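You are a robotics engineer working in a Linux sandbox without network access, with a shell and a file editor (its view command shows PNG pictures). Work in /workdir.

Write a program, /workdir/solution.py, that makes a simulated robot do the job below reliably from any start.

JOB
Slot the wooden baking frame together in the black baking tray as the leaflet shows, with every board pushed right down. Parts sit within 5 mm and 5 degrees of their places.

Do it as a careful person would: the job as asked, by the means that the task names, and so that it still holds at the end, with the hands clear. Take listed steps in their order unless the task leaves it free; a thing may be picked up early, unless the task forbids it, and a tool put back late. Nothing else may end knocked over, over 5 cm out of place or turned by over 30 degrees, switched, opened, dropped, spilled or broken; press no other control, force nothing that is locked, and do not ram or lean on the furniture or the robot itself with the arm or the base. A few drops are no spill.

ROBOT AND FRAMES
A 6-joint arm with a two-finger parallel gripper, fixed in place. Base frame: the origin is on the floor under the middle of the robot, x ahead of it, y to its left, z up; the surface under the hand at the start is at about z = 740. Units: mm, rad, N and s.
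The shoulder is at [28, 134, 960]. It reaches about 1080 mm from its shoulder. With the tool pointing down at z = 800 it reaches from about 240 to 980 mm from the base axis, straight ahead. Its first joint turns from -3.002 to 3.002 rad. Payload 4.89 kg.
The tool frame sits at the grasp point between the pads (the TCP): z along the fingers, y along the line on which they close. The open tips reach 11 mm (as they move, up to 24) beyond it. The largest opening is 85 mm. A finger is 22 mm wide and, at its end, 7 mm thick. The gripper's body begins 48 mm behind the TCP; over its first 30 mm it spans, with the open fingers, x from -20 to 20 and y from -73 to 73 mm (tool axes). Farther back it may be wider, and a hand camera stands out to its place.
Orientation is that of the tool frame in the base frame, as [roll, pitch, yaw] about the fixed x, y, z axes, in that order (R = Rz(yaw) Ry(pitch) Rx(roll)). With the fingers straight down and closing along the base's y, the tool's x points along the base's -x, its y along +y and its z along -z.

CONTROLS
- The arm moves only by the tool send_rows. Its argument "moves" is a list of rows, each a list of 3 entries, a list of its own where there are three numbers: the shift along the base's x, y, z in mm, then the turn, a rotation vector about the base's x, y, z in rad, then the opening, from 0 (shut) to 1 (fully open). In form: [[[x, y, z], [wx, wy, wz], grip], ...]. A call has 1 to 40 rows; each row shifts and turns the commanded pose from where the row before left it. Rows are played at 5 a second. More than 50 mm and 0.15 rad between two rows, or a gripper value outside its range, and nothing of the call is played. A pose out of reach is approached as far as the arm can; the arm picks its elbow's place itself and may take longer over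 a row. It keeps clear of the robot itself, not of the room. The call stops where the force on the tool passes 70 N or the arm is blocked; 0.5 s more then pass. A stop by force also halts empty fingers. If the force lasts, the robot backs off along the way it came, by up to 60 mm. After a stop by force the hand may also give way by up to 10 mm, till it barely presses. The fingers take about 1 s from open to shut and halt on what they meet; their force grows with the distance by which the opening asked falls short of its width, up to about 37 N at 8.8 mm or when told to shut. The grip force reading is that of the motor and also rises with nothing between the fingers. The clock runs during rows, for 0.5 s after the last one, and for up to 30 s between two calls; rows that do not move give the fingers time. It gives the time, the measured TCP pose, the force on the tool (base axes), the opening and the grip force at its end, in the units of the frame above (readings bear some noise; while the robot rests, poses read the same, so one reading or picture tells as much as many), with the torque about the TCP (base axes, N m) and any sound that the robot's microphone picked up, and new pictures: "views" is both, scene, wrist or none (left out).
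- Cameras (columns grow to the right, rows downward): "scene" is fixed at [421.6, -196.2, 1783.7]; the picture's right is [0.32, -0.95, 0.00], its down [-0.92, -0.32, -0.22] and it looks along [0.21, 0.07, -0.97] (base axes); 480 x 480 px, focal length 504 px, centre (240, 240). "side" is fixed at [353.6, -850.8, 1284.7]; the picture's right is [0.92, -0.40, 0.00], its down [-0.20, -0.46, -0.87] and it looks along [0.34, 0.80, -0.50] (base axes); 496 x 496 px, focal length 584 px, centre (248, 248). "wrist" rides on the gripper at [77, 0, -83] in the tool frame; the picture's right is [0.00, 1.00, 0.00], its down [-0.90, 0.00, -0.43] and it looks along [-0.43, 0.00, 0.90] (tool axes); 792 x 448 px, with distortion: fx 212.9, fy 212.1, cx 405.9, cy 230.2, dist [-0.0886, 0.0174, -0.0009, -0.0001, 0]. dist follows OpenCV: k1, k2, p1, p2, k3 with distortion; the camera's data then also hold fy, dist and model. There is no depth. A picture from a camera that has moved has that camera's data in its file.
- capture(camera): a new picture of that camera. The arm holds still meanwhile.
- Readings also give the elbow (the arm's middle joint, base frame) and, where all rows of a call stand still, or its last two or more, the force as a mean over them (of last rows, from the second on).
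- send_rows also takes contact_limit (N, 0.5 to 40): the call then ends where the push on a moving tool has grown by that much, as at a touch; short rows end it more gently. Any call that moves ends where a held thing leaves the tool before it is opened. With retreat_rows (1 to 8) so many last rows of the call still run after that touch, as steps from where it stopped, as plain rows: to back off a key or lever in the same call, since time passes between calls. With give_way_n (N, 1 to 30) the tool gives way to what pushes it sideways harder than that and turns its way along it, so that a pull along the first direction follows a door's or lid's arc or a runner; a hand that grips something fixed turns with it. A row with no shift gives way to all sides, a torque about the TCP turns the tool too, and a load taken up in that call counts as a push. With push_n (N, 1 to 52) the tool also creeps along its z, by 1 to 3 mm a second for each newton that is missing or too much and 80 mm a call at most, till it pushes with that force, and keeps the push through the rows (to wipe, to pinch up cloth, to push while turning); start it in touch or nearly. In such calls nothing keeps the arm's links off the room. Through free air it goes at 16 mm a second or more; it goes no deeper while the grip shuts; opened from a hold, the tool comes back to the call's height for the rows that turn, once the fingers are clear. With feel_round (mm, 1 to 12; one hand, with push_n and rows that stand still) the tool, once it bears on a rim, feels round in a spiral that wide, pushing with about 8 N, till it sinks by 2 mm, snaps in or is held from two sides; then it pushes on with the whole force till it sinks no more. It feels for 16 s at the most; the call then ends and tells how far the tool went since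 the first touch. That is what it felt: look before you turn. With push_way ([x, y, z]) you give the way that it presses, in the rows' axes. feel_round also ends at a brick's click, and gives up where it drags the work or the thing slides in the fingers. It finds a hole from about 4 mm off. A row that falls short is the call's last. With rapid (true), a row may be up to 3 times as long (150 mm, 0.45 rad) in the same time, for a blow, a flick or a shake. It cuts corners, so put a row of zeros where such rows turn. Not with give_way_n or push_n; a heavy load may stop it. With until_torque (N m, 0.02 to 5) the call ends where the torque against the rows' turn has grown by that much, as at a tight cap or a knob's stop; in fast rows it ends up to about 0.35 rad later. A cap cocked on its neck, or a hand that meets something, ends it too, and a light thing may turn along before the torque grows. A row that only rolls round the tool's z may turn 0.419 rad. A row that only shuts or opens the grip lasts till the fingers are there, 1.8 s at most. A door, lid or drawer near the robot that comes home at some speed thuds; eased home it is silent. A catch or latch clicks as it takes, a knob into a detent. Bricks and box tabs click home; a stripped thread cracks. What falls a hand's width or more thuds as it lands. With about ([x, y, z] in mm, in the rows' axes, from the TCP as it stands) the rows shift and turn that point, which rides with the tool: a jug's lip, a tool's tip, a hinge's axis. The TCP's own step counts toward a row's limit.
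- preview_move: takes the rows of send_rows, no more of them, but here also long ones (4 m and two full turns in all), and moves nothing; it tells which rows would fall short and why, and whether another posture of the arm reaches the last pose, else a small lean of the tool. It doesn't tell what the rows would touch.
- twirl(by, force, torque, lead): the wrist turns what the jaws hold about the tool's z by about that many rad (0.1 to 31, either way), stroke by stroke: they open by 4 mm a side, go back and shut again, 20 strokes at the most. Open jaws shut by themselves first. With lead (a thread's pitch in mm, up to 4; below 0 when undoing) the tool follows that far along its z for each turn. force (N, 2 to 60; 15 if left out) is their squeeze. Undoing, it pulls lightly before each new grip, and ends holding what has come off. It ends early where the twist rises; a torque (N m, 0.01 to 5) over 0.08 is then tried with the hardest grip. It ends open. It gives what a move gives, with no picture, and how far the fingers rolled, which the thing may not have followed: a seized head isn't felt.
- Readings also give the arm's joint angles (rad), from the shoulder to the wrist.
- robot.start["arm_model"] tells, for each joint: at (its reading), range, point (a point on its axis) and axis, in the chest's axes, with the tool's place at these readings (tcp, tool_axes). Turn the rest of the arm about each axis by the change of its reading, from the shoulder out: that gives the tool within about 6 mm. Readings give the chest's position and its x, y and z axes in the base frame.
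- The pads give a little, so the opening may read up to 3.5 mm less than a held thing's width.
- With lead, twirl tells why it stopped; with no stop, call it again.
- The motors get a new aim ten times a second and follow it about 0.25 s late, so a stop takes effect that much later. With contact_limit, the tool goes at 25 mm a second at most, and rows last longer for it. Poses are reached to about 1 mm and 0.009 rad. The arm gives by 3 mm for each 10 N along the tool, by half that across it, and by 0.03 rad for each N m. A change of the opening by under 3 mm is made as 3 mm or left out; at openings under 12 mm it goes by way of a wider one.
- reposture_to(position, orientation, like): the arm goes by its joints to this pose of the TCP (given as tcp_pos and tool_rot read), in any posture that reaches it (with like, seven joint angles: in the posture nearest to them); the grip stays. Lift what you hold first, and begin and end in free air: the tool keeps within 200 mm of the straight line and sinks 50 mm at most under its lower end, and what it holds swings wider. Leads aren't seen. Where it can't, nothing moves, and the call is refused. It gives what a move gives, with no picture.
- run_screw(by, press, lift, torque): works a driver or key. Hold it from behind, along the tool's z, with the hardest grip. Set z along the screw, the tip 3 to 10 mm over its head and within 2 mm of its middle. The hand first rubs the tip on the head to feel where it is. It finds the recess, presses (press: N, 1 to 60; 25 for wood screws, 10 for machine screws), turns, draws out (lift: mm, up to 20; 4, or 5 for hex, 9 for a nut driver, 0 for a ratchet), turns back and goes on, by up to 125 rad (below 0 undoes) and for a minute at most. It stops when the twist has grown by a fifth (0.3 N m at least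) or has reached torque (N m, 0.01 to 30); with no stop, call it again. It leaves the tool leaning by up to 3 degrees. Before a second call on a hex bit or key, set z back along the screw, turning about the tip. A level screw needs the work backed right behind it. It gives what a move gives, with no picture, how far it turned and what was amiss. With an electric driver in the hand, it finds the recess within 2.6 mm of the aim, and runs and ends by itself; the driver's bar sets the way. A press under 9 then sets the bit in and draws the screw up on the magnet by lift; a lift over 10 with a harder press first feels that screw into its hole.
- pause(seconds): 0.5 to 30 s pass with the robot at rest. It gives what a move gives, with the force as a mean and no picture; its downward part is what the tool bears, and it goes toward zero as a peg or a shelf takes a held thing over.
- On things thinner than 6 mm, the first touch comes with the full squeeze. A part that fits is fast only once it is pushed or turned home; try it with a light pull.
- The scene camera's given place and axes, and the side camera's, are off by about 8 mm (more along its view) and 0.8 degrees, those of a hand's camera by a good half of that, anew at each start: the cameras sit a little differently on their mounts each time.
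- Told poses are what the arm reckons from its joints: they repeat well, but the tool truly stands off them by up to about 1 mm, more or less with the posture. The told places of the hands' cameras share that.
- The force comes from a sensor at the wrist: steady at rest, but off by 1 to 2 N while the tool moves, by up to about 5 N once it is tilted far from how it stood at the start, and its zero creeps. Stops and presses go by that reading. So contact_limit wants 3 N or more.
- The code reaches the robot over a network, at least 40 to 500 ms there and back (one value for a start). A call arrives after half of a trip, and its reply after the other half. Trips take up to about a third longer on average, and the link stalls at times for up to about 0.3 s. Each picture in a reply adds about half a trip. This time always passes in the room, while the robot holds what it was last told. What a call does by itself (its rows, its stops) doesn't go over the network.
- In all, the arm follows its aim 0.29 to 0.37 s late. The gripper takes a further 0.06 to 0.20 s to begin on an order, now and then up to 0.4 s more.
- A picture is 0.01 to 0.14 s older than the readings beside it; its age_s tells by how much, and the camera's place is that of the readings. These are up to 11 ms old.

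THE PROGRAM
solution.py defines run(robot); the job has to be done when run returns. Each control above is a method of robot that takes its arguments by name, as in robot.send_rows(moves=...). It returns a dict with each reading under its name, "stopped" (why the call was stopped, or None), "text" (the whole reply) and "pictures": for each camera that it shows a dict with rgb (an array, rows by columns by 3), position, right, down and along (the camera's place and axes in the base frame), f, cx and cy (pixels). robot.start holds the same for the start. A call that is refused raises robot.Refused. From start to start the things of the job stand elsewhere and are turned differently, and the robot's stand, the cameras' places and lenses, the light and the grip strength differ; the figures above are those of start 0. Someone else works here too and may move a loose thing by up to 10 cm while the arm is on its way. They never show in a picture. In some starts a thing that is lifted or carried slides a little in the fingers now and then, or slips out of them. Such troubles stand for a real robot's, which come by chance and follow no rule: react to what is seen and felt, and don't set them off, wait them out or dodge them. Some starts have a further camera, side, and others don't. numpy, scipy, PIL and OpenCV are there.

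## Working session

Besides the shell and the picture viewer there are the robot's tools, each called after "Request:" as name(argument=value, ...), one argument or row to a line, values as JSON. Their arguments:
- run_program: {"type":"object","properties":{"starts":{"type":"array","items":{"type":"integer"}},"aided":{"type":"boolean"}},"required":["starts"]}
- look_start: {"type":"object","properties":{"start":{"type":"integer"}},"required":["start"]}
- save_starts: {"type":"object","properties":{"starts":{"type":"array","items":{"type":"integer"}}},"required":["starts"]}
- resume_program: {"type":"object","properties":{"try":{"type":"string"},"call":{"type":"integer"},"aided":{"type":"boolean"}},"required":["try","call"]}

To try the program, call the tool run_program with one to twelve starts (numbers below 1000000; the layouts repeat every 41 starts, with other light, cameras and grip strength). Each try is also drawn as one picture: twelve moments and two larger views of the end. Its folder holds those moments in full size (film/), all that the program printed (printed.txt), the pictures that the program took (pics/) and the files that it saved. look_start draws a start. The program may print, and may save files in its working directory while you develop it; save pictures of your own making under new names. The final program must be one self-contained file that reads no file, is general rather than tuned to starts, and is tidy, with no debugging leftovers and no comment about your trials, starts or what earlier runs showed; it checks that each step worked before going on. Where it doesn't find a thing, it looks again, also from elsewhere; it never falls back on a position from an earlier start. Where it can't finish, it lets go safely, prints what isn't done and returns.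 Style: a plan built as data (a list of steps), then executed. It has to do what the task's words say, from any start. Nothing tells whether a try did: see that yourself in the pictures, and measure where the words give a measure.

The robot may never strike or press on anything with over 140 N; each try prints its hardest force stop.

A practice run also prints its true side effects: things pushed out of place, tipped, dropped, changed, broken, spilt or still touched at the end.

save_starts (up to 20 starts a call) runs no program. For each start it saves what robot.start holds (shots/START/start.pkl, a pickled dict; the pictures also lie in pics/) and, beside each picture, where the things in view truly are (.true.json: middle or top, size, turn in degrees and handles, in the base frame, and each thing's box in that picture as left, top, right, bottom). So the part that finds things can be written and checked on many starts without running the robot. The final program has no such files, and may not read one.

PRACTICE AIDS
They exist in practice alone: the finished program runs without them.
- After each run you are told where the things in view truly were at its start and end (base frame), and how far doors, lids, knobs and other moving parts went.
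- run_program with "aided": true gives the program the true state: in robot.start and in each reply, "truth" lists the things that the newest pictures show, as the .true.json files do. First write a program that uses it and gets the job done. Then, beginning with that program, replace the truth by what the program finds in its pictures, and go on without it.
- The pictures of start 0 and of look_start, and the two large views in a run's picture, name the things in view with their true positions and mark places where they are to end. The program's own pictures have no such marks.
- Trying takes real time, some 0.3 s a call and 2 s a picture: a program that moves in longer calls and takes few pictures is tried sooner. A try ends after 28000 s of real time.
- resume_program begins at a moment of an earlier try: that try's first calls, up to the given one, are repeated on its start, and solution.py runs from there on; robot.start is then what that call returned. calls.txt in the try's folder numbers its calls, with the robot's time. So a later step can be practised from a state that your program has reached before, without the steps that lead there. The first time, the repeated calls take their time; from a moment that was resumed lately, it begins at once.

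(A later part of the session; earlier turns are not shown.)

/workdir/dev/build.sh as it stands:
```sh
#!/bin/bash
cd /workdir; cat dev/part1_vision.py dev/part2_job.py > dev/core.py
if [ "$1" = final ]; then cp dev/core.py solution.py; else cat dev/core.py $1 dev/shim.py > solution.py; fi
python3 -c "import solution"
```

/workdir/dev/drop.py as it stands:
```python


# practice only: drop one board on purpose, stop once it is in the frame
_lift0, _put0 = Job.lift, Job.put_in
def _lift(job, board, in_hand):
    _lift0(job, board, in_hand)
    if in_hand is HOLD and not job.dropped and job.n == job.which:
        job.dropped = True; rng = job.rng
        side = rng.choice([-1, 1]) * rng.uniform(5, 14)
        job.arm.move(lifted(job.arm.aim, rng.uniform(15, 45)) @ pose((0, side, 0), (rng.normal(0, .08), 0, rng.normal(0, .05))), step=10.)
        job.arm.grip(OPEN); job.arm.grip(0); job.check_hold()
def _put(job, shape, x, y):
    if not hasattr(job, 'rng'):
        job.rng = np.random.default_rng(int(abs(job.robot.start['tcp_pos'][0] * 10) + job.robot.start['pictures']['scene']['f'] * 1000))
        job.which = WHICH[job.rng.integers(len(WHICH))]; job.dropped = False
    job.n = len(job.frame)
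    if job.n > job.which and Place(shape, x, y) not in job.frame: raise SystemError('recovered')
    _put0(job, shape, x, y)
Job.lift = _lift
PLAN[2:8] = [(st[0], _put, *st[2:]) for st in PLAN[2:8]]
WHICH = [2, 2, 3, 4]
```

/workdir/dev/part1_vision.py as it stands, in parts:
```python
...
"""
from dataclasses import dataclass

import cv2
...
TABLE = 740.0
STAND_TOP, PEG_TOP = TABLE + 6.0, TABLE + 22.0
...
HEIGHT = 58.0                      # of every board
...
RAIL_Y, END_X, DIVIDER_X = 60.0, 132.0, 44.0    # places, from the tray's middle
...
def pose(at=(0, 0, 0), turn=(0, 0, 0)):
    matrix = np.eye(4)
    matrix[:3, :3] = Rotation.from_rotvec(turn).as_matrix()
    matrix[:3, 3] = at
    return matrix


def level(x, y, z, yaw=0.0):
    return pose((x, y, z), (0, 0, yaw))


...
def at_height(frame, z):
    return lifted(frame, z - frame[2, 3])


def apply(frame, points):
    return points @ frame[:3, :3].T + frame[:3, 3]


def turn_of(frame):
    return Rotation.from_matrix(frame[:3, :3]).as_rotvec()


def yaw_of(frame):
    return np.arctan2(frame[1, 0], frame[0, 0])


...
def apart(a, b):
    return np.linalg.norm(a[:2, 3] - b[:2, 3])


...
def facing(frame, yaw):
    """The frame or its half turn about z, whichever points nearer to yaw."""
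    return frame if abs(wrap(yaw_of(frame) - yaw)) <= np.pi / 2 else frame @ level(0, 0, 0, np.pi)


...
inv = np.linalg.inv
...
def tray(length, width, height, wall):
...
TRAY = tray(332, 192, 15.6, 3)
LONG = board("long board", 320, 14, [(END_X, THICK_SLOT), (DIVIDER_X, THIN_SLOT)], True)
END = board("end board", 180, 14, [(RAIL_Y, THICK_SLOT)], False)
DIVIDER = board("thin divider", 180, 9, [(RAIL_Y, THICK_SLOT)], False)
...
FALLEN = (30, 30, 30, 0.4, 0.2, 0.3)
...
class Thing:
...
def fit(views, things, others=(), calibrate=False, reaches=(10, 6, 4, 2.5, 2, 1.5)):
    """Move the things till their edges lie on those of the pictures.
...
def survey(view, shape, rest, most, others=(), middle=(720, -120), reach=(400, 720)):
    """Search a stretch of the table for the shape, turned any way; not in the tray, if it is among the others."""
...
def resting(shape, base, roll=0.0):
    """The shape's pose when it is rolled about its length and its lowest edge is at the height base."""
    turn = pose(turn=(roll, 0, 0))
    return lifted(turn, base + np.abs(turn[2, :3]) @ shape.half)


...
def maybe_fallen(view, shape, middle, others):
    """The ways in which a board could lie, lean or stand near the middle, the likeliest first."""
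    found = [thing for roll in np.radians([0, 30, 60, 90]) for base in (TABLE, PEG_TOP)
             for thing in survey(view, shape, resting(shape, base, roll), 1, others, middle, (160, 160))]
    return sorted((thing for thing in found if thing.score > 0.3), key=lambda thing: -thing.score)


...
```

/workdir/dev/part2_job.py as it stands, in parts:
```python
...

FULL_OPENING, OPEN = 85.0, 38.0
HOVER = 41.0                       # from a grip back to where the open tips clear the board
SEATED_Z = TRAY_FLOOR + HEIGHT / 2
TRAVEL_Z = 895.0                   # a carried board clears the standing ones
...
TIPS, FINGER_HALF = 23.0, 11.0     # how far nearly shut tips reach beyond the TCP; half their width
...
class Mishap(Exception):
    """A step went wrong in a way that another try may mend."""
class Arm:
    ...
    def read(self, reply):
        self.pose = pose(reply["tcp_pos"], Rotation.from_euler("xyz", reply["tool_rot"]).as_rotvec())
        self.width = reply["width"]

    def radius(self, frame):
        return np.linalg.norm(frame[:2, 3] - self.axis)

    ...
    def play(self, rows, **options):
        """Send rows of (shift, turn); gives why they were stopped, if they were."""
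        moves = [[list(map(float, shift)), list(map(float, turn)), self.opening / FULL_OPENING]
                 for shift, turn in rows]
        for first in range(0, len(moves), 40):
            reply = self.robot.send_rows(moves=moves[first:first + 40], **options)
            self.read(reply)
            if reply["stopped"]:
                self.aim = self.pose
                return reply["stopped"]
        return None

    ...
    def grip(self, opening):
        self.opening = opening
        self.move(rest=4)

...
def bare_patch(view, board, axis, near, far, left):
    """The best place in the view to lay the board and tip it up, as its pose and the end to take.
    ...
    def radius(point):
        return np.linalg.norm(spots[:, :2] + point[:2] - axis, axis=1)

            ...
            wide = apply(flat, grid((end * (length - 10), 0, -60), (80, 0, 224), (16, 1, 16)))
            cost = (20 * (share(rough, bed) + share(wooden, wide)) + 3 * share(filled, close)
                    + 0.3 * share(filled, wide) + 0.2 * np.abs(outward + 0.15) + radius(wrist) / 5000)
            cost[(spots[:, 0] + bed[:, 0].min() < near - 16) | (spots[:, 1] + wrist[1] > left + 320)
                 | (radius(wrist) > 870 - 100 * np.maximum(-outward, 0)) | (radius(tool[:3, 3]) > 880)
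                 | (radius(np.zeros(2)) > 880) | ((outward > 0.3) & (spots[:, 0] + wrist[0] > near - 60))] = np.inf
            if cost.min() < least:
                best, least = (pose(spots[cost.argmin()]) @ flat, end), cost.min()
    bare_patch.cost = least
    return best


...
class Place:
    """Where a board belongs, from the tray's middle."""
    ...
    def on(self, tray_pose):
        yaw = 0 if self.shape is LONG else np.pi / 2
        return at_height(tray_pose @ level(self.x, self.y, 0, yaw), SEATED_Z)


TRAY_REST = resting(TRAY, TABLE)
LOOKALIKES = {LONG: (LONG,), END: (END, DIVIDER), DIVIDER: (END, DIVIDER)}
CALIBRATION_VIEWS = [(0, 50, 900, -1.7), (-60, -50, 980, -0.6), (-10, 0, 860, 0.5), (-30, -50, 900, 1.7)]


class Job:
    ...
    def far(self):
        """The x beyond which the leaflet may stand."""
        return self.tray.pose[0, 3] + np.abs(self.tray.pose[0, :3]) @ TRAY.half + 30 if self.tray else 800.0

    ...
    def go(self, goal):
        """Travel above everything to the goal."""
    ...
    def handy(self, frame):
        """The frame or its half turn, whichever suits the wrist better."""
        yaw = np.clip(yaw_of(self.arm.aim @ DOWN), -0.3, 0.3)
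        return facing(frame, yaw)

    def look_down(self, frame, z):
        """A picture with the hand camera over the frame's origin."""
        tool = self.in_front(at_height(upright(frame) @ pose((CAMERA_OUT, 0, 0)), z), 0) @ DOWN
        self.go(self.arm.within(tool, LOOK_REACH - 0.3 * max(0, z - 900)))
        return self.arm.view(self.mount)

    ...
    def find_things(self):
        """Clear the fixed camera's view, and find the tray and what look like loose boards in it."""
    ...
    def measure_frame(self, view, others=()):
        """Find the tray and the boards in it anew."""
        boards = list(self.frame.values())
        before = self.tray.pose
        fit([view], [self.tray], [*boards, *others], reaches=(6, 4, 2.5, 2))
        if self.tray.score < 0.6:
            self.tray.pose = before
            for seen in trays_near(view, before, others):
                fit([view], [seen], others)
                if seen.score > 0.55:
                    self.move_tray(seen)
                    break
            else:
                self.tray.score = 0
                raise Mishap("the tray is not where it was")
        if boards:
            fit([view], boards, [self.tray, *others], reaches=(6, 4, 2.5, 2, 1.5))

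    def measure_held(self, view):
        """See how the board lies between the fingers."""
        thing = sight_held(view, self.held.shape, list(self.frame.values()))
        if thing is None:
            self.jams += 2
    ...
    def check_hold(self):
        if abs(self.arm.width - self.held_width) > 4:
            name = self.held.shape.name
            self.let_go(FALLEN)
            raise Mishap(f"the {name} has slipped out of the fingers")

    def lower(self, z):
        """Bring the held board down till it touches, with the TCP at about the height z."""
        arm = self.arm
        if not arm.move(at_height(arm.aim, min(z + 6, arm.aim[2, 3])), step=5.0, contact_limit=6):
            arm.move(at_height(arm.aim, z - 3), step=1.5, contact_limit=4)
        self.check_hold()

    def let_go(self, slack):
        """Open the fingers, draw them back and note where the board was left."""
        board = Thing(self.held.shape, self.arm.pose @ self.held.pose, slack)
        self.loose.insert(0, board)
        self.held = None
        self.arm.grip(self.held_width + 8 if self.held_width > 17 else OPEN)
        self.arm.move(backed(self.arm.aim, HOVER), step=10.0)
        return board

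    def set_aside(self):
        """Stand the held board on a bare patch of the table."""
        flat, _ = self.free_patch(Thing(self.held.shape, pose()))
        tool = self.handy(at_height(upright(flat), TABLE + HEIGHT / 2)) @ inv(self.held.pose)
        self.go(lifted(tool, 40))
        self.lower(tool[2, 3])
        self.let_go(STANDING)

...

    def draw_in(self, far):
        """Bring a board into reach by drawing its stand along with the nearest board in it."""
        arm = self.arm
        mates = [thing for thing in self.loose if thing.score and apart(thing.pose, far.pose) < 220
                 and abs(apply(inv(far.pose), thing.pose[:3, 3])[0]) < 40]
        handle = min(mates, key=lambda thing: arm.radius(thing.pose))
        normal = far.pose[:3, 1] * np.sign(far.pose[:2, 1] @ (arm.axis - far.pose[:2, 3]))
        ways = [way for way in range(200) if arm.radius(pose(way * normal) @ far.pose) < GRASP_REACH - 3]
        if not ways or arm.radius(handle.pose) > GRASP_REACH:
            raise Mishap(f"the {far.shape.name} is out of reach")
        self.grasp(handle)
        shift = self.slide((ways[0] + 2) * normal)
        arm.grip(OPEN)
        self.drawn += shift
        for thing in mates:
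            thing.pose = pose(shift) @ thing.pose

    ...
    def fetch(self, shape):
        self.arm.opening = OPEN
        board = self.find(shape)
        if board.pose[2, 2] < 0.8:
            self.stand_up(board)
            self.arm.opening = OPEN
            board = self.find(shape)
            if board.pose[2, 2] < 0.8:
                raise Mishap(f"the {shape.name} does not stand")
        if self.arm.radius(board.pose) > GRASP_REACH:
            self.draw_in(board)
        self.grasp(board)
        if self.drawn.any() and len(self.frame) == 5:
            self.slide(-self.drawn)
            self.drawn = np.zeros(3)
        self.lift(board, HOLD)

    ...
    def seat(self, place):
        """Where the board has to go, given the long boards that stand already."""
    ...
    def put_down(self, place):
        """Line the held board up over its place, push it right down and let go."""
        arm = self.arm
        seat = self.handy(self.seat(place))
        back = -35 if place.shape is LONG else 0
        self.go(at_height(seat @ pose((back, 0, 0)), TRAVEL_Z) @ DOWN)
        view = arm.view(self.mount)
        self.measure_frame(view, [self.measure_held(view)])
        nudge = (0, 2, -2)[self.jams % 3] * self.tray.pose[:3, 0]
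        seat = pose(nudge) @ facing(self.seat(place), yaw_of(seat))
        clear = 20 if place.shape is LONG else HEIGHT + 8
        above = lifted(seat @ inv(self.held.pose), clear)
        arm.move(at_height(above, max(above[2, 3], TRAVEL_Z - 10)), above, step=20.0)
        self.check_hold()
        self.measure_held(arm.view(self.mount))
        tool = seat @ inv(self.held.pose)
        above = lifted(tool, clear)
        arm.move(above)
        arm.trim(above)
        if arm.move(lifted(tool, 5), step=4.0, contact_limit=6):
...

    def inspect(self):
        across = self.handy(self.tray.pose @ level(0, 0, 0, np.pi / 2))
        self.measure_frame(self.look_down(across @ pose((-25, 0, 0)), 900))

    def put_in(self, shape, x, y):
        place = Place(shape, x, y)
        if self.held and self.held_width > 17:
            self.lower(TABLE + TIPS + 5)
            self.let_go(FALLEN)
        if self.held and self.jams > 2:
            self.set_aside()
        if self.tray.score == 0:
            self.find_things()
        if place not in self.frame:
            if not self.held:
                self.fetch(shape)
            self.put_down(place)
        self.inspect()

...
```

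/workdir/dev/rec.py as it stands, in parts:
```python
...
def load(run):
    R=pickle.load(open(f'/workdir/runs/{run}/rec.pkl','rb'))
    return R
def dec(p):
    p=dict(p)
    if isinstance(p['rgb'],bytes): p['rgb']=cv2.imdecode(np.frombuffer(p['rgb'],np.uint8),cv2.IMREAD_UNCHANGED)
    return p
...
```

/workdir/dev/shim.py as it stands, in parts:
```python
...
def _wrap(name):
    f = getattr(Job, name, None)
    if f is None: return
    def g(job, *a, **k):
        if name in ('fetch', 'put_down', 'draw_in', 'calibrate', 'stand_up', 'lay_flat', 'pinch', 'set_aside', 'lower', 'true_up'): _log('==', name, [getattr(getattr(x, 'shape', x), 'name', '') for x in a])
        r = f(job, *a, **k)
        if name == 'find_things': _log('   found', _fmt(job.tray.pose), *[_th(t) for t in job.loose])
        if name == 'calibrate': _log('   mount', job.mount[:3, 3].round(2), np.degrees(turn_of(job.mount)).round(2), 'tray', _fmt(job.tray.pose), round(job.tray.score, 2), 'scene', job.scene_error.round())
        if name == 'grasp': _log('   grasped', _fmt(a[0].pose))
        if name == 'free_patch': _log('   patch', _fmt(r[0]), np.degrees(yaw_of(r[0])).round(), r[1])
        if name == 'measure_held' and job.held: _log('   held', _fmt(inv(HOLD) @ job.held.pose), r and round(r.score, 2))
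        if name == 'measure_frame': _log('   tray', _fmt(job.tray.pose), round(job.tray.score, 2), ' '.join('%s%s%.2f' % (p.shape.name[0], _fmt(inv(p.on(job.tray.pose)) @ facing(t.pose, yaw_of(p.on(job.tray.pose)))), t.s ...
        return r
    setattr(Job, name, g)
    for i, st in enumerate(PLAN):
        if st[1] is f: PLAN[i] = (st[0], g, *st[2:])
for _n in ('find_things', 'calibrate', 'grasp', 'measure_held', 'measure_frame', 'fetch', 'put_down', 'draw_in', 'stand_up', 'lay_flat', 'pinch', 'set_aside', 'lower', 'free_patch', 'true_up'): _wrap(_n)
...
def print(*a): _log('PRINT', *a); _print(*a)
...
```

View /workdir/dev/t.png

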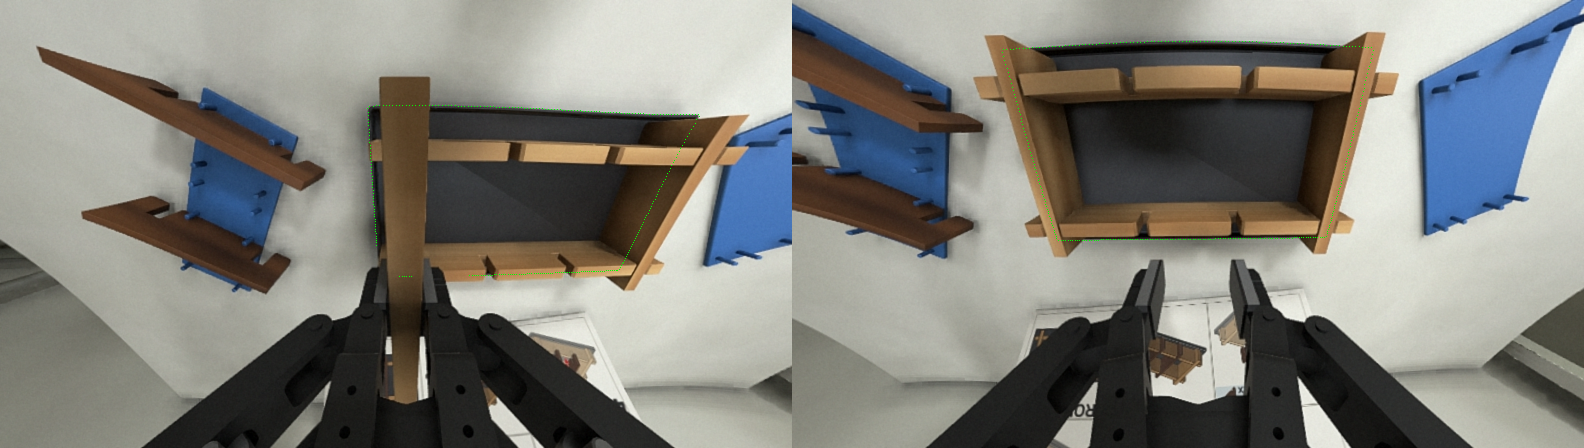

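```bash
cd /workdir; python3 - <<'E'
p='dev/part2_job.py'; s=open(p).read()
def rep(a,b,n=1):
    global s
    assert s.count(a)==n,(a,s.count(a)); s=s.replace(a,b)
rep("    bare_patch.cost = least\n","")
rep('''            reply = self.robot.send_rows(moves=moves[first:first + 40], **options)
''','''            try:
                reply = self.robot.send_rows(moves=moves[first:first + 40], **options)
            except self.robot.Refused as refusal:
                self.aim = self.pose
                raise Mishap(f"a move was refused ({refusal})") from refusal
''')
rep('''        if boards:
            fit([view], boards, [self.tray, *others], reaches=(6, 4, 2.5, 2, 1.5))
''','''        if boards:
            known = [board.pose for board in boards]
            fit([view], boards, [self.tray, *others], reaches=(6, 4, 2.5, 2, 1.5))
            for board, before in zip(boards, known):
                if board.score < SEEN:
                    board.pose = before
''')
rep('''TRAY_REST = resting(TRAY, TABLE)
''','''TRAY_REST = resting(TRAY, TABLE)
SEEN = 0.35                        # the least score of a board in the frame that counts as seen
''')
rep('''    def set_aside(self):
        """Stand the held board on a bare patch of the table."""
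''','''    def set_down(self):
        """Leave the held board on whatever is under it."""
        self.lower(TABLE + TIPS + 5)
        self.let_go(FALLEN)

    def set_aside(self):
        """Stand the held board on a bare patch of the table."""
''')
rep('''    def draw_in(self, far):
        """Bring a board into reach by drawing its stand along with the nearest board in it."""
        arm = self.arm
        mates = [thing for thing in self.loose if thing.score and apart(thing.pose, far.pose) < 220
                 and abs(apply(inv(far.pose), thing.pose[:3, 3])[0]) < 40]
        handle = min(mates, key=lambda thing: arm.radius(thing.pose))
''','''    def mates(self, board):
        """The boards that stand in one stand with this one, itself included if it is in the stand."""
        return [thing for thing in self.loose if thing.score and apart(thing.pose, board.pose) < 220
                and abs(apply(inv(board.pose), thing.pose[:3, 3])[0]) < 50
                and abs(thing.pose[2, 3] - STAND_TOP - HEIGHT / 2) < 3.5]

    def draw_in(self, far):
        """Bring a board into reach by drawing its stand along with the nearest board in it."""
        arm, mates = self.arm, self.mates(far)
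        handle = min([far, *mates], key=lambda thing: arm.radius(thing.pose))
''')
rep('''        if self.drawn.any() and len(self.frame) == 5:
''','''        if self.drawn.any() and self.mates(board) == [board]:
''')
rep('''        self.measure_frame(view, [self.measure_held(view)])
''','''        self.measure_frame(view, [self.measure_held(view)])
        if any(board.score < SEEN for other, board in self.frame.items() if other.shape is LONG):
            self.jams += 2
            raise Mishap("a long board is not where it was put")
''')
a=s.index("    def inspect(self):")
s=s[:a]+'''    def sits(self, place):
        """Whether the last look showed the board in its place and right down."""
        board = self.frame[place]
        goal = place.on(self.tray.pose) if place.shape is LONG else self.seat(place)
        off = inv(goal) @ facing(board.pose, yaw_of(goal))
        return (board.score > SEEN and (np.abs(off[:3, 3]) < (8, 3.2, 2)).all()
                and np.linalg.norm(turn_of(off)) < np.radians(3))

    def inspect(self):
        """Look at the boards that are not locked in by others; one that is amiss counts as loose again."""
        amiss = [place for place in self.frame if place.shape is not LONG] or list(self.frame)
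        for x, y, z in INSPECTION_VIEWS:
            across = self.handy(self.tray.pose @ level(0, 0, 0, np.pi / 2))
            self.measure_frame(self.look_down(across @ pose((x, y, 0)), z))
            amiss = [place for place in amiss if not self.sits(place)]
            if not amiss:
                return
        self.loose[:0] = [Thing(place.shape, self.frame.pop(place).pose, FALLEN) for place in amiss]
        raise Mishap(f"the {amiss[0].shape.name} does not sit in its place")

    def put_in(self, place):
        if self.held and self.held_width > PINCHED:
            self.set_down()
        if self.tray.score == 0:
            self.find_things()
        if self.held and self.jams > 2:
            self.set_aside()
            self.inspect()
        if place not in self.frame:
            if not self.held:
                self.fetch(place.shape)
            self.put_down(place)
        self.inspect()

    def leave(self):
        self.go(at_height(self.arm.aim, 950))

    def give_up(self):
        """Put down what is in the hand, on a bare patch if that can be done, and take the hand away."""
        for way in (self.set_aside, self.set_down):
            with suppress(Mishap):
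                if self.held:
                    way()
        with suppress(Mishap):
            self.leave()


# -------------------------------------------------------------------- plan

@dataclass(frozen=True)
class Step:
    words: str
    action: Callable
    places: tuple = ()


PLAN = [
    Step("find the parts", Job.find_things),
    Step("measure the tray", Job.calibrate),
    Step("stand the first long board in the tray", Job.put_in, (Place(LONG, 0, RAIL_Y),)),
    Step("stand the second long board in the tray", Job.put_in, (Place(LONG, 0, -RAIL_Y),)),
    Step("slot in the first end board", Job.put_in, (Place(END, END_X, 0),)),
    Step("slot in the second end board", Job.put_in, (Place(END, -END_X, 0),)),
    Step("slot in the first divider", Job.put_in, (Place(DIVIDER, DIVIDER_X, 0),)),
    Step("slot in the second divider", Job.put_in, (Place(DIVIDER, -DIVIDER_X, 0),)),
    Step("take the hand away", Job.leave),
]
TRIES = 8


def run(robot):
    """Take the steps in order; a step is due again if its board has come out of the frame."""
    job, done, failures = Job(robot), set(), Counter()
    while due := [step for step in PLAN if step not in done or not job.frame.keys() >= set(step.places)]:
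        step = due[0]
        try:
            step.action(job, *step.places)
            done.add(step)
        except Mishap as mishap:
            print(f"{step.words}: {mishap}")
            failures[step] += 1
            if failures[step] == TRIES:
                job.give_up()
                print("Not done:", "; ".join(step.words for step in due))
                return
    print("The frame stands in the tray, with every board right down.")
'''
rep("self.held_width + 8 if self.held_width > 17 else OPEN","self.held_width + 8 if self.held_width > PINCHED else OPEN")
rep('''FULL_OPENING, OPEN = 85.0, 38.0
''','''FULL_OPENING, OPEN = 85.0, 38.0
PINCHED = 17.0                     # a wider hold is on a board's end tooth, not on its faces
''')
rep('''(-30, -50, 900, 1.7)]
''','''(-30, -50, 900, 1.7)]
INSPECTION_VIEWS = [(-25, 0, 900), (-10, 60, 880), (-10, -60, 880)]
''')
open(p,'w').write(s)
p='dev/part1_vision.py'; s=open(p).read()
rep('''from dataclasses import dataclass
''','''from collections import Counter
from contextlib import suppress
from dataclasses import dataclass
from typing import Callable
''')
rep('''    found = [thing for roll in np.radians([0, 30, 60, 90]) for base in (TABLE, PEG_TOP)
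             for thing in survey(view, shape, resting(shape, base, roll), 1, others, middle, (160, 160))]
''','''    rests = [resting(shape, base, roll) for roll in np.radians([0, 30, 60, 90]) for base in (TABLE, PEG_TOP)]
    rests.append(resting(shape, STAND_TOP + HEIGHT, np.pi / 2))
    found = [thing for rest in rests for thing in survey(view, shape, rest, 1, others, middle, (160, 160))]
''')
open(p,'w').write(s)
p='dev/shim.py'; s=open(p).read()
rep("        if st[1] is f: PLAN[i] = (st[0], g, *st[2:])","        if st.action is f: PLAN[i] = Step(st.words, g, st.places)")
open(p,'w').write(s)
p='dev/drop.py'; s=open(p).read()
rep("def _put(job, shape, x, y):","def _put(job, place):")
rep("Place(shape, x, y) not in","place not in")
rep("_put0(job, shape, x, y)","_put0(job, place)")
rep("[(st[0], _put, *st[2:]) for","[Step(st.words, _put, st.places) for")
rep("rng.uniform(15, 45)","rng.uniform(25, 50)")
rep("job.arm.grip(OPEN); job.arm.grip(0); job.check_hold()","job.arm.grip(OPEN); job.check_hold()")
rep("WHICH = [2, 2, 3, 4]","WHICH = [0, 1]")
open(p,'w').write(s)
E
dev/build.sh dev/drop.py; python3 --version
```

```text
Python 3.13.15
```

Request:
run_program(
  starts=[24,25,26,27,28,29],
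  aided=true,
)

```text
start 24: the program ran to its end; ended at 346 s after 110 calls; force stops 1, the hardest at 74 N; side effects: none; picture: runs/018_start24/film.png
truly, at the start (base frame, mm): black baking tray middle [732.0, -134.0, 748.0], turned 126.0 degrees; long board middle [802.0, 219.0, 775.0], turned -1.0 degrees; end board middle [739.0, -451.0, 775.0], turned -106.0 degrees; thin divider middle [678.0, -434.0, 775.0], turned -106.0 degrees; long board middle [801.0, 155.0, 775.0], turned -1.0 degrees; end board middle [862.0, -486.0, 775.0], turned -106.0 degrees; thin divider middle [801.0, -469.0, 775.0], turned -106.0 degrees
truly, at the end (base frame, mm): black baking tray middle [732.0, -134.0, 748.0], turned 126.0 degrees; long board middle [815.0, 199.0, 766.0], turned -6.0 degrees; end board middle [739.0, -451.0, 775.0], turned -106.0 degrees; thin divider middle [678.0, -434.0, 775.0], turned -106.0 degrees; long board middle [811.0, 155.0, 775.0], turned -7.0 degrees; end board middle [862.0, -486.0, 775.0], turned -106.0 degrees; thin divider middle [801.0, -469.0, 775.0], turned -106.0 degrees; drying stand middle [803.0, 188.0, 751.0], turned -6.0 degrees
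stand the first long board in the tray: the long board has slipped out of the fingers
stand the first long board in the tray: the fingers met something above the long board
stand the first long board in the tray: the fingers met something above the long board
stand the first long board in the tray: the fingers met something above the long board
stand the first long board in the tray: the arm does not get to its place
stand the first long board in the tray: the fingers met something above the long board
stand the first long board in the tray: the arm does not get to its place
stand the first long board in the tray: the fingers met something above the long board
Not done: stand the first long board in the tray; stand the second long board in the tray; slot in the first end board; slot in the second end board; slot in the first divider; slot in the second divider; take the hand away

start 25: the program ran to its end; ended at 280 s after 88 calls; force stops 0; side effects: none; picture: runs/018_start25/film.png
truly, at the start (base frame, mm): black baking tray middle [813.0, -88.0, 748.0], turned 160.0 degrees; long board middle [794.0, 206.0, 775.0], turned -9.0 degrees; end board middle [794.0, -480.0, 775.0], turned -68.0 degrees; thin divider middle [735.0, -504.0, 775.0], turned -68.0 degrees; long board middle [784.0, 143.0, 775.0], turned -9.0 degrees; end board middle [912.0, -432.0, 775.0], turned -68.0 degrees; thin divider middle [853.0, -456.0, 775.0], turned -68.0 degrees; drying stand middle [789.0, 175.0, 751.0], turned -9.0 degrees
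truly, at the end (base frame, mm): black baking tray middle [813.0, -88.0, 748.0], turned 160.0 degrees; long board middle [708.0, 402.0, 749.0], turned -80.0 degrees; end board middle [794.0, -480.0, 775.0], turned -68.0 degrees; thin divider middle [735.0, -504.0, 775.0], turned -68.0 degrees; long board middle [784.0, 143.0, 775.0], turned -8.0 degrees; end board middle [912.0, -432.0, 775.0], turned -68.0 degrees; thin divider middle [853.0, -456.0, 775.0], turned -68.0 degrees; drying stand middle [789.0, 175.0, 751.0], turned -9.0 degrees
stand the first long board in the tray: the long board has slipped out of the fingers
stand the first long board in the tray: the long board has slipped out of the fingers
stand the first long board in the tray: there is no bare patch of table
stand the first long board in the tray: there is no bare patch of table
stand the first long board in the tray: there is no bare patch of table
stand the first long board in the tray: there is no bare patch of table
stand the first long board in the tray: there is no bare patch of table
stand the first long board in the tray: there is no bare patch of table
Not done: stand the first long board in the tray; stand the second long board in the tray; slot in the first end board; slot in the second end board; slot in the first divider; slot in the second divider; take the hand away

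start 26: the program ran to its end; ended at 89 s after 45 calls; force stops 0; side effects: none; picture: runs/018_start26/film.png
truly, at the start (base frame, mm): black baking tray middle [663.0, -192.0, 748.0], turned -93.0 degrees; long board middle [684.0, 165.0, 775.0], turned 7.0 degrees; end board middle [553.0, -537.0, 775.0], turned -61.0 degrees; thin divider middle [497.0, -568.0, 775.0], turned -61.0 degrees; long board middle [692.0, 102.0, 775.0], turned 7.0 degrees; end board middle [666.0, -476.0, 775.0], turned -61.0 degrees; thin divider middle [609.0, -507.0, 775.0], turned -61.0 degrees
truly, at the end (base frame, mm): black baking tray middle [663.0, -192.0, 748.0], turned -93.0 degrees; long board middle [674.0, 147.0, 775.0], turned -6.0 degrees; end board middle [553.0, -537.0, 775.0], turned -61.0 degrees; thin divider middle [497.0, -568.0, 775.0], turned -61.0 degrees; long board middle [603.0, -189.0, 773.0], turned 87.0 degrees; end board middle [666.0, -476.0, 775.0], turned -61.0 degrees; thin divider middle [609.0, -507.0, 775.0], turned -61.0 degrees; baking frame leaflet middle [906.0, -308.0, 873.0], turned -97.0 degrees; drying stand middle [688.0, 133.0, 751.0], turned 6.0 degrees; drying stand middle [581.0, -522.0, 751.0], turned -61.0 degrees
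stand the first long board in the tray: the long board has slipped out of the fingers
recovered

start 27: the program ran to its end; ended at 483 s after 152 calls; force stops 0; side effects: none; picture: runs/018_start27/film.png
truly, at the start (base frame, mm): black baking tray middle [668.0, -32.0, 748.0], turned -15.0 degrees; long board middle [729.0, 246.0, 775.0], turned 5.0 degrees; end board middle [701.0, -324.0, 775.0], turned -86.0 degrees; thin divider middle [637.0, -328.0, 775.0], turned -86.0 degrees; long board middle [734.0, 182.0, 775.0], turned 5.0 degrees; end board middle [829.0, -315.0, 775.0], turned -86.0 degrees; thin divider middle [765.0, -319.0, 775.0], turned -86.0 degrees; drying stand middle [731.0, 214.0, 751.0], turned 5.0 degrees
truly, at the end (base frame, mm): black baking tray middle [668.0, -32.0, 748.0], turned -15.0 degrees; long board middle [629.0, 401.0, 747.0], turned 45.0 degrees; end board middle [701.0, -324.0, 775.0], turned -86.0 degrees; thin divider middle [637.0, -328.0, 775.0], turned -86.0 degrees; long board middle [733.0, 177.0, 775.0], turned 3.0 degrees; end board middle [829.0, -315.0, 775.0], turned -86.0 degrees; thin divider middle [765.0, -319.0, 775.0], turned -86.0 degrees; drying stand middle [731.0, 209.0, 751.0], turned 4.0 degrees
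stand the first long board in the tray: the long board has slipped out of the fingers
stand the first long board in the tray: the fingers met something above the long board
stand the first long board in the tray: the fingers met something above the long board
stand the first long board in the tray: the fingers met something above the long board
stand the first long board in the tray: the fingers met something above the long board
stand the first long board in the tray: the fingers met something above the long board
stand the first long board in the tray: the fingers met something above the long board
stand the first long board in the tray: the fingers met something above the long board
Not done: stand the first long board in the tray; stand the second long board in the tray; slot in the first end board; slot in the second end board; slot in the first divider; slot in the second divider; take the hand away

start 28: the program ran to its end; ended at 174 s after 78 calls; force stops 0; side effects: none; picture: runs/018_start28/film.png
truly, at the start (base frame, mm): black baking tray middle [678.0, -194.0, 748.0], turned -35.0 degrees; long board middle [641.0, 154.0, 775.0], turned -15.0 degrees; end board middle [755.0, -504.0, 775.0], turned -96.0 degrees; thin divider middle [691.0, -497.0, 775.0], turned -96.0 degrees; long board middle [625.0, 92.0, 775.0], turned -15.0 degrees; end board middle [882.0, -516.0, 775.0], turned -96.0 degrees; thin divider middle [819.0, -510.0, 775.0], turned -96.0 degrees; drying stand middle [787.0, -507.0, 751.0], turned -96.0 degrees
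truly, at the end (base frame, mm): black baking tray middle [678.0, -194.0, 748.0], turned -35.0 degrees; long board middle [643.0, -243.0, 773.0], turned 145.0 degrees; end board middle [755.0, -504.0, 775.0], turned -96.0 degrees; thin divider middle [691.0, -497.0, 775.0], turned -96.0 degrees; long board middle [625.0, 91.0, 775.0], turned -15.0 degrees; end board middle [882.0, -516.0, 775.0], turned -96.0 degrees; thin divider middle [819.0, -510.0, 775.0], turned -96.0 degrees; baking frame leaflet middle [1005.0, -115.0, 873.0], turned -93.0 degrees; drying stand middle [633.0, 122.0, 751.0], turned -14.0 degrees; drying stand middle [787.0, -507.0, 751.0], turned -96.0 degrees
stand the first long board in the tray: the long board has slipped out of the fingers
recovered

start 29: the program ran to its end; ended at 299 s after 152 calls; force stops 0; side effects: none; picture: runs/018_start29/film.png
truly, at the start (base frame, mm): black baking tray middle [705.0, -224.0, 748.0], turned -98.0 degrees; long board middle [728.0, 84.0, 775.0], turned -6.0 degrees; end board middle [643.0, -520.0, 775.0], turned -91.0 degrees; thin divider middle [579.0, -519.0, 775.0], turned -91.0 degrees; long board middle [721.0, 20.0, 775.0], turned -6.0 degrees; end board middle [771.0, -522.0, 775.0], turned -91.0 degrees; thin divider middle [707.0, -521.0, 775.0], turned -91.0 degrees; drying stand middle [725.0, 52.0, 751.0], turned -6.0 degrees
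truly, at the end (base frame, mm): black baking tray middle [705.0, -224.0, 748.0], turned -98.0 degrees; long board middle [645.0, -216.0, 773.0], turned -98.0 degrees; end board middle [643.0, -520.0, 775.0], turned -91.0 degrees; thin divider middle [579.0, -519.0, 775.0], turned -91.0 degrees; long board middle [763.0, -234.0, 773.0], turned 82.0 degrees; end board middle [771.0, -522.0, 775.0], turned -91.0 degrees; thin divider middle [707.0, -521.0, 775.0], turned -91.0 degrees; baking frame leaflet middle [1050.0, -218.0, 873.0], turned -81.0 degrees; drying stand middle [724.0, 53.0, 751.0], turned -5.0 degrees; drying stand middle [675.0, -520.0, 751.0], turned -91.0 degrees
stand the first long board in the tray: the long board does not go right down
stand the first long board in the tray: the long board does not go right down
stand the first long board in the tray: the long board does not go right down
stand the first long board in the tray: the long board is not under the hand
stand the second long board in the tray: the long board has slipped out of the fingers
stand the second long board in the tray: the fingers met something above the long board
stand the second long board in the tray: the fingers met something above the long board
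recovered
```

```bash
cd /workdir; dev/lg 018_start24 slipped 0 95 175 | grep -v "capture wrist"
```

```text
PRINT stand the first long board in the tray: the long board has slipped out of the fingers
== fetch ['long board']
  #24 t49 n6 d[75.3, -53.6, 65.4]  -> [876.3, 187.1, 959.4] F [-1.3, 0.2, -0.1] w 38.4  
     TRUTH dryin(802 186 751 y-1 t0) long (801 154 775 y-2 t0) long (812 197 766 y-1 t119)
   sight_standing 1.9s
   maybe_fallen 6.4s l(810.1 203.3 760.6 y-2.00 p0.00 r60.00)0.97 l(812.2 203.3 769.0 y-2.00 p0.00 r90.00)0.97 l(791.8 198.3 790.6 y-1.81 p0.00 r30.00)0.97 l(798.8 205.2 782.6
  #26 t61 n15 d[-129.5, -58.7, -60.0]  -> [746.9, 129.0, 899.4] F [0.2, 0.7, 0.6] w 38.4  
  #28 t63 n5 d[119.9, -4.2, 0.0]  -> [867.0, 125.2, 899.1] F [-0.2, 0.3, 0.8] w 38.4  
   sight_fallen 2.1s l(811.1 199.1 766.1 y-1.59 p0.03 r-60.45)0.77
== stand_up ['long board']
  #30 t69 n15 d[-234.4, 52.9, 250.0]  -> [632.8, 177.7, 1148.8] F [-0.3, -0.3, 0.0] w 38.4  
   patch (736.0 223.2 747.0 y0.00 p0.00 r90.00) 180.0 1
== lay_flat ['long board', '']
== pinch ['long board', '']
  #32 t75 n17 d[27.8, 9.0, -329.7]  -> [660.6, 186.1, 819.3] F [0.8, 0.1, 1.1] w 28.4  
  #33 t76 n1 d[0.0, 0.0, 0.0]  -> [660.6, 186.1, 819.7] F [0.6, 0.1, 0.8] w 28.4  
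  #34 t79 n11 d[-0.0, -0.3, -41.0] cl6 -> [661.4, 185.8, 787.0] F [-0.2, 0.4, 0.9] w 28.4 STOP in row 10: 
  #35 t81 n6 d[-0.6, 0.4, 33.3]  -> [660.4, 187.2, 820.2] F [0.5, -0.6, 0.3] w 28.4  
PRINT stand the first long board in the tray: the fingers met something above the long board
== fetch ['long board']
  #36 t85 n17 d[227.2, 10.8, 139.7]  -> [887.4, 196.7, 959.6] F [-0.4, -0.4, 0.7] w 38.4  
   sight_standing 2.2s l(886.8 151.9 773.0 y-2.05 p0.01 r-0.16)0.71 l(708.2 158.3 772.5 y-2.11 p0.01 r0.17)0.66
   maybe_fallen 19.2s l(811.1 198.3 760.6 y-1.90 p0.00 r60.00)0.97 l(787.9 199.7 790.6 y-1.80 p0.00 r30.00)0.97 l(811.7 198.7 769.0 y-2.12 p0.00 r90.00)0.96 l(806.6 195.1 782.
  #38 t110 n15 d[-14.4, 76.3, -60.0]  -> [872.8, 273.8, 900.2] F [-0.2, 0.0, 0.2] w 38.4  
  #40 t112 n5 d[-119.9, 4.0, 0.0]  -> [752.7, 277.9, 900.0] F [1.0, 0.1, 0.0] w 38.4  
   sight_fallen 2.6s l(811.1 198.5 766.6 y-1.60 p0.13 r-60.75)0.73
== stand_up ['long board']
  #42 t118 n15 d[-120.7, -100.1, 250.0]  -> [631.3, 178.3, 1149.2] F [0.1, 0.1, -0.5] w 38.4  
   patch (736.0 223.2 747.0 y0.00 p0.00 r90.00) 180.0 1
== lay_flat ['long board', '']
== pinch ['long board', '']
  #44 t125 n17 d[28.0, 8.7, -328.9]  -> [659.2, 186.4, 821.1] F [0.3, 0.1, 1.1] w 28.4  
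  #45 t126 n1 d[0.0, 0.0, 0.0]  -> [659.3, 186.4, 821.3] F [0.3, -0.1, 0.8] w 28.4  
  #48 t131 n11 d[-0.1, -0.5, -41.0] cl6 -> [660.9, 185.3, 786.6] F [0.0, 0.0, 0.8] w 28.4 STOP in row 10: 
  #49 t133 n6 d[0.1, 0.6, 34.5]  -> [660.7, 185.8, 821.0] F [-0.1, 0.9, -0.3] w 28.4  
PRINT stand the first long board in the tray: the fingers met something above the long board
== fetch ['long board']
  #50 t137 n17 d[218.0, -18.5, 138.9]  -> [878.5, 167.6, 959.6] F [-0.7, 0.2, 0.3] w 37.6  
   sight_standing 2.1s l(799.9 155.3 773.2 y-2.17 p-0.01 r0.02)0.83
   maybe_fallen 12.3s l(823.8 201.3 747.0 y-2.02 p0.00 r90.00)0.97 l(782.9 193.9 790.6 y-1.61 p0.00 r30.00)0.97 l(810.4 200.9 769.0 y-1.53 p0.00 r90.00)0.97 l(794.0 193.2 782.
  #52 t155 n15 d[7.5, 108.7, -60.0]  -> [886.1, 276.7, 899.3] F [0.2, -0.1, 0.8] w 37.6  
  #54 t157 n5 d[-119.9, 4.2, 0.0]  -> [765.9, 280.6, 899.7] F [0.5, -0.8, 0.6] w 37.6  
   sight_fallen 1.9s l(811.4 198.4 766.6 y-1.58 p0.09 r-60.26)0.78
== stand_up ['long board']
  #56 t163 n15 d[-133.5, -103.2, 250.0]  -> [632.3, 178.2, 1148.9] F [0.0, 0.7, -0.2] w 37.6  
   patch (736.0 223.2 747.0 y0.00 p0.00 r90.00) 180.0 1
== lay_flat ['long board', '']
== pinch ['long board', '']
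  #58 t169 n17 d[28.2, 8.1, -329.2]  -> [660.5, 185.8, 820.9] F [0.0, -0.7, 0.7] w 28.4  
  #59 t170 n1 d[0.0, 0.0, 0.0]  -> [660.4, 185.8, 820.7] F [0.1, -0.4, 0.6] w 28.4  
  #63 t176 n11 d[-0.1, -0.2, -41.0] cl6 -> [661.6, 186.4, 787.2] F [0.6, -0.1, 0.9] w 28.8 STOP in row 10: 
  #64 t178 n6 d[-0.4, -1.1, 33.6]  -> [661.1, 185.0, 820.6] F [0.8, -0.6, -0.4] w 28.8  
PRINT stand the first long board in the tray: the fingers met something above the long board
== fetch ['long board']
  #65 t182 n17 d[221.4, -10.5, 139.2]  -> [881.9, 174.4, 959.2] F [0.0, -0.2, 0.8] w 37.6  
   sight_standing 2.5s l(799.9 155.6 772.7 y-2.16 p-0.01 r0.03)0.83
   maybe_fallen 11.7s l(811.2 197.8 760.6 y-0.45 p0.00 r60.00)0.97 l(813.1 199.5 769.0 y-0.09 p0.00 r90.00)0.97 l(804.7 193.7 782.6 y-2.23 p0.00 r60.00)0.97 l(786.5 203.3 811.
  #67 t200 n15 d[-132.0, -53.5, -60.0]  -> [750.4, 120.8, 899.7] F [1.0, 0.3, 0.6] w 37.6  
  #69 t202 n5 d[120.0, -1.0, 0.0]  -> [869.6, 119.7, 899.0] F [-0.1, 0.0, 1.1] w 37.6  
   sight_fallen 2.0s l(811.7 199.0 766.2 y-1.61 p0.04 r-60.63)0.75
== stand_up ['long board']
  #71 t208 n15 d[-237.6, 56.9, 250.0]  -> [632.4, 176.2, 1149.1] F [-0.1, -0.2, 0.8] w 37.6  
   patch (736.0 223.2 747.0 y0.00 p0.00 r90.00) 180.0 1
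== lay_flat ['long board', '']
== pinch ['long board', '']
  #73 t215 n23 d[326.9, -38.5, -347.6]  -> [960.1, 137.1, 822.5] F [-10.1, 1.3, 41.0] w 31.2  
PRINT stand the first long board in the tray: the arm does not get to its place
== fetch ['long board']
  #75 t221 n21 d[-78.1, 36.5, 141.9]  -> [882.3, 174.7, 960.5] F [0.1, -0.9, 0.2] w 38.8  ['stops so far: 1, the hardest at 74 N']
     TRUTH dryin(802 183 751 y-3 t0) long (814 150 775 y-3 t0) long (814 194 766 y-3 t119)
   sight_standing 2.2s l(813.0 150.8 773.9 y-2.60 p-0.01 r0.03)0.85
   maybe_fallen 13.2s l(797.9 193.1 782.6 y-4.42 p0.00 r60.00)0.97 l(813.3 191.4 760.6 y-2.73 p0.00 r60.00)0.97 l(787.0 193.0 790.6 y-3.05 p0.00 r30.00)0.97 l(814.1 192.3 769.
  #77 t241 n15 d[-19.1, 90.1, -60.0]  -> [862.7, 264.9, 900.4] F [0.1, -0.1, 0.1] w 38.8  ['stops so far: 1, the hardest at 74 N']
  #79 t243 n5 d[-119.6, 9.2, 0.0]  -> [743.8, 273.9, 900.8] F [0.9, 0.0, 0.4] w 38.8  ['stops so far: 1, the hardest at 74 N']
   sight_fallen 2.3s l(813.4 195.1 766.5 y-2.84 p0.09 r-60.55)0.76
== stand_up ['long board']
  #81 t249 n15 d[-111.0, -97.3, 250.0]  -> [632.1, 176.5, 1149.7] F [0.0, -0.2, 0.0] w 38.8  ['stops so far: 1, the hardest at 74 N']
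```

```bash
cd /workdir; python3 - <<'E'
import sys,re; sys.path.insert(0,'dev')
from rec import *
from core import *
R=load('018_start24')
ims=[dec(R[n][2]['pictures']['wrist'])['rgb'][...,::-1] for n in (25,27,29,31)]
cv2.imwrite('dev/t.png',np.vstack([np.hstack(ims[:2]),np.hstack(ims[2:])]))
E
```

```text
(no output)
```

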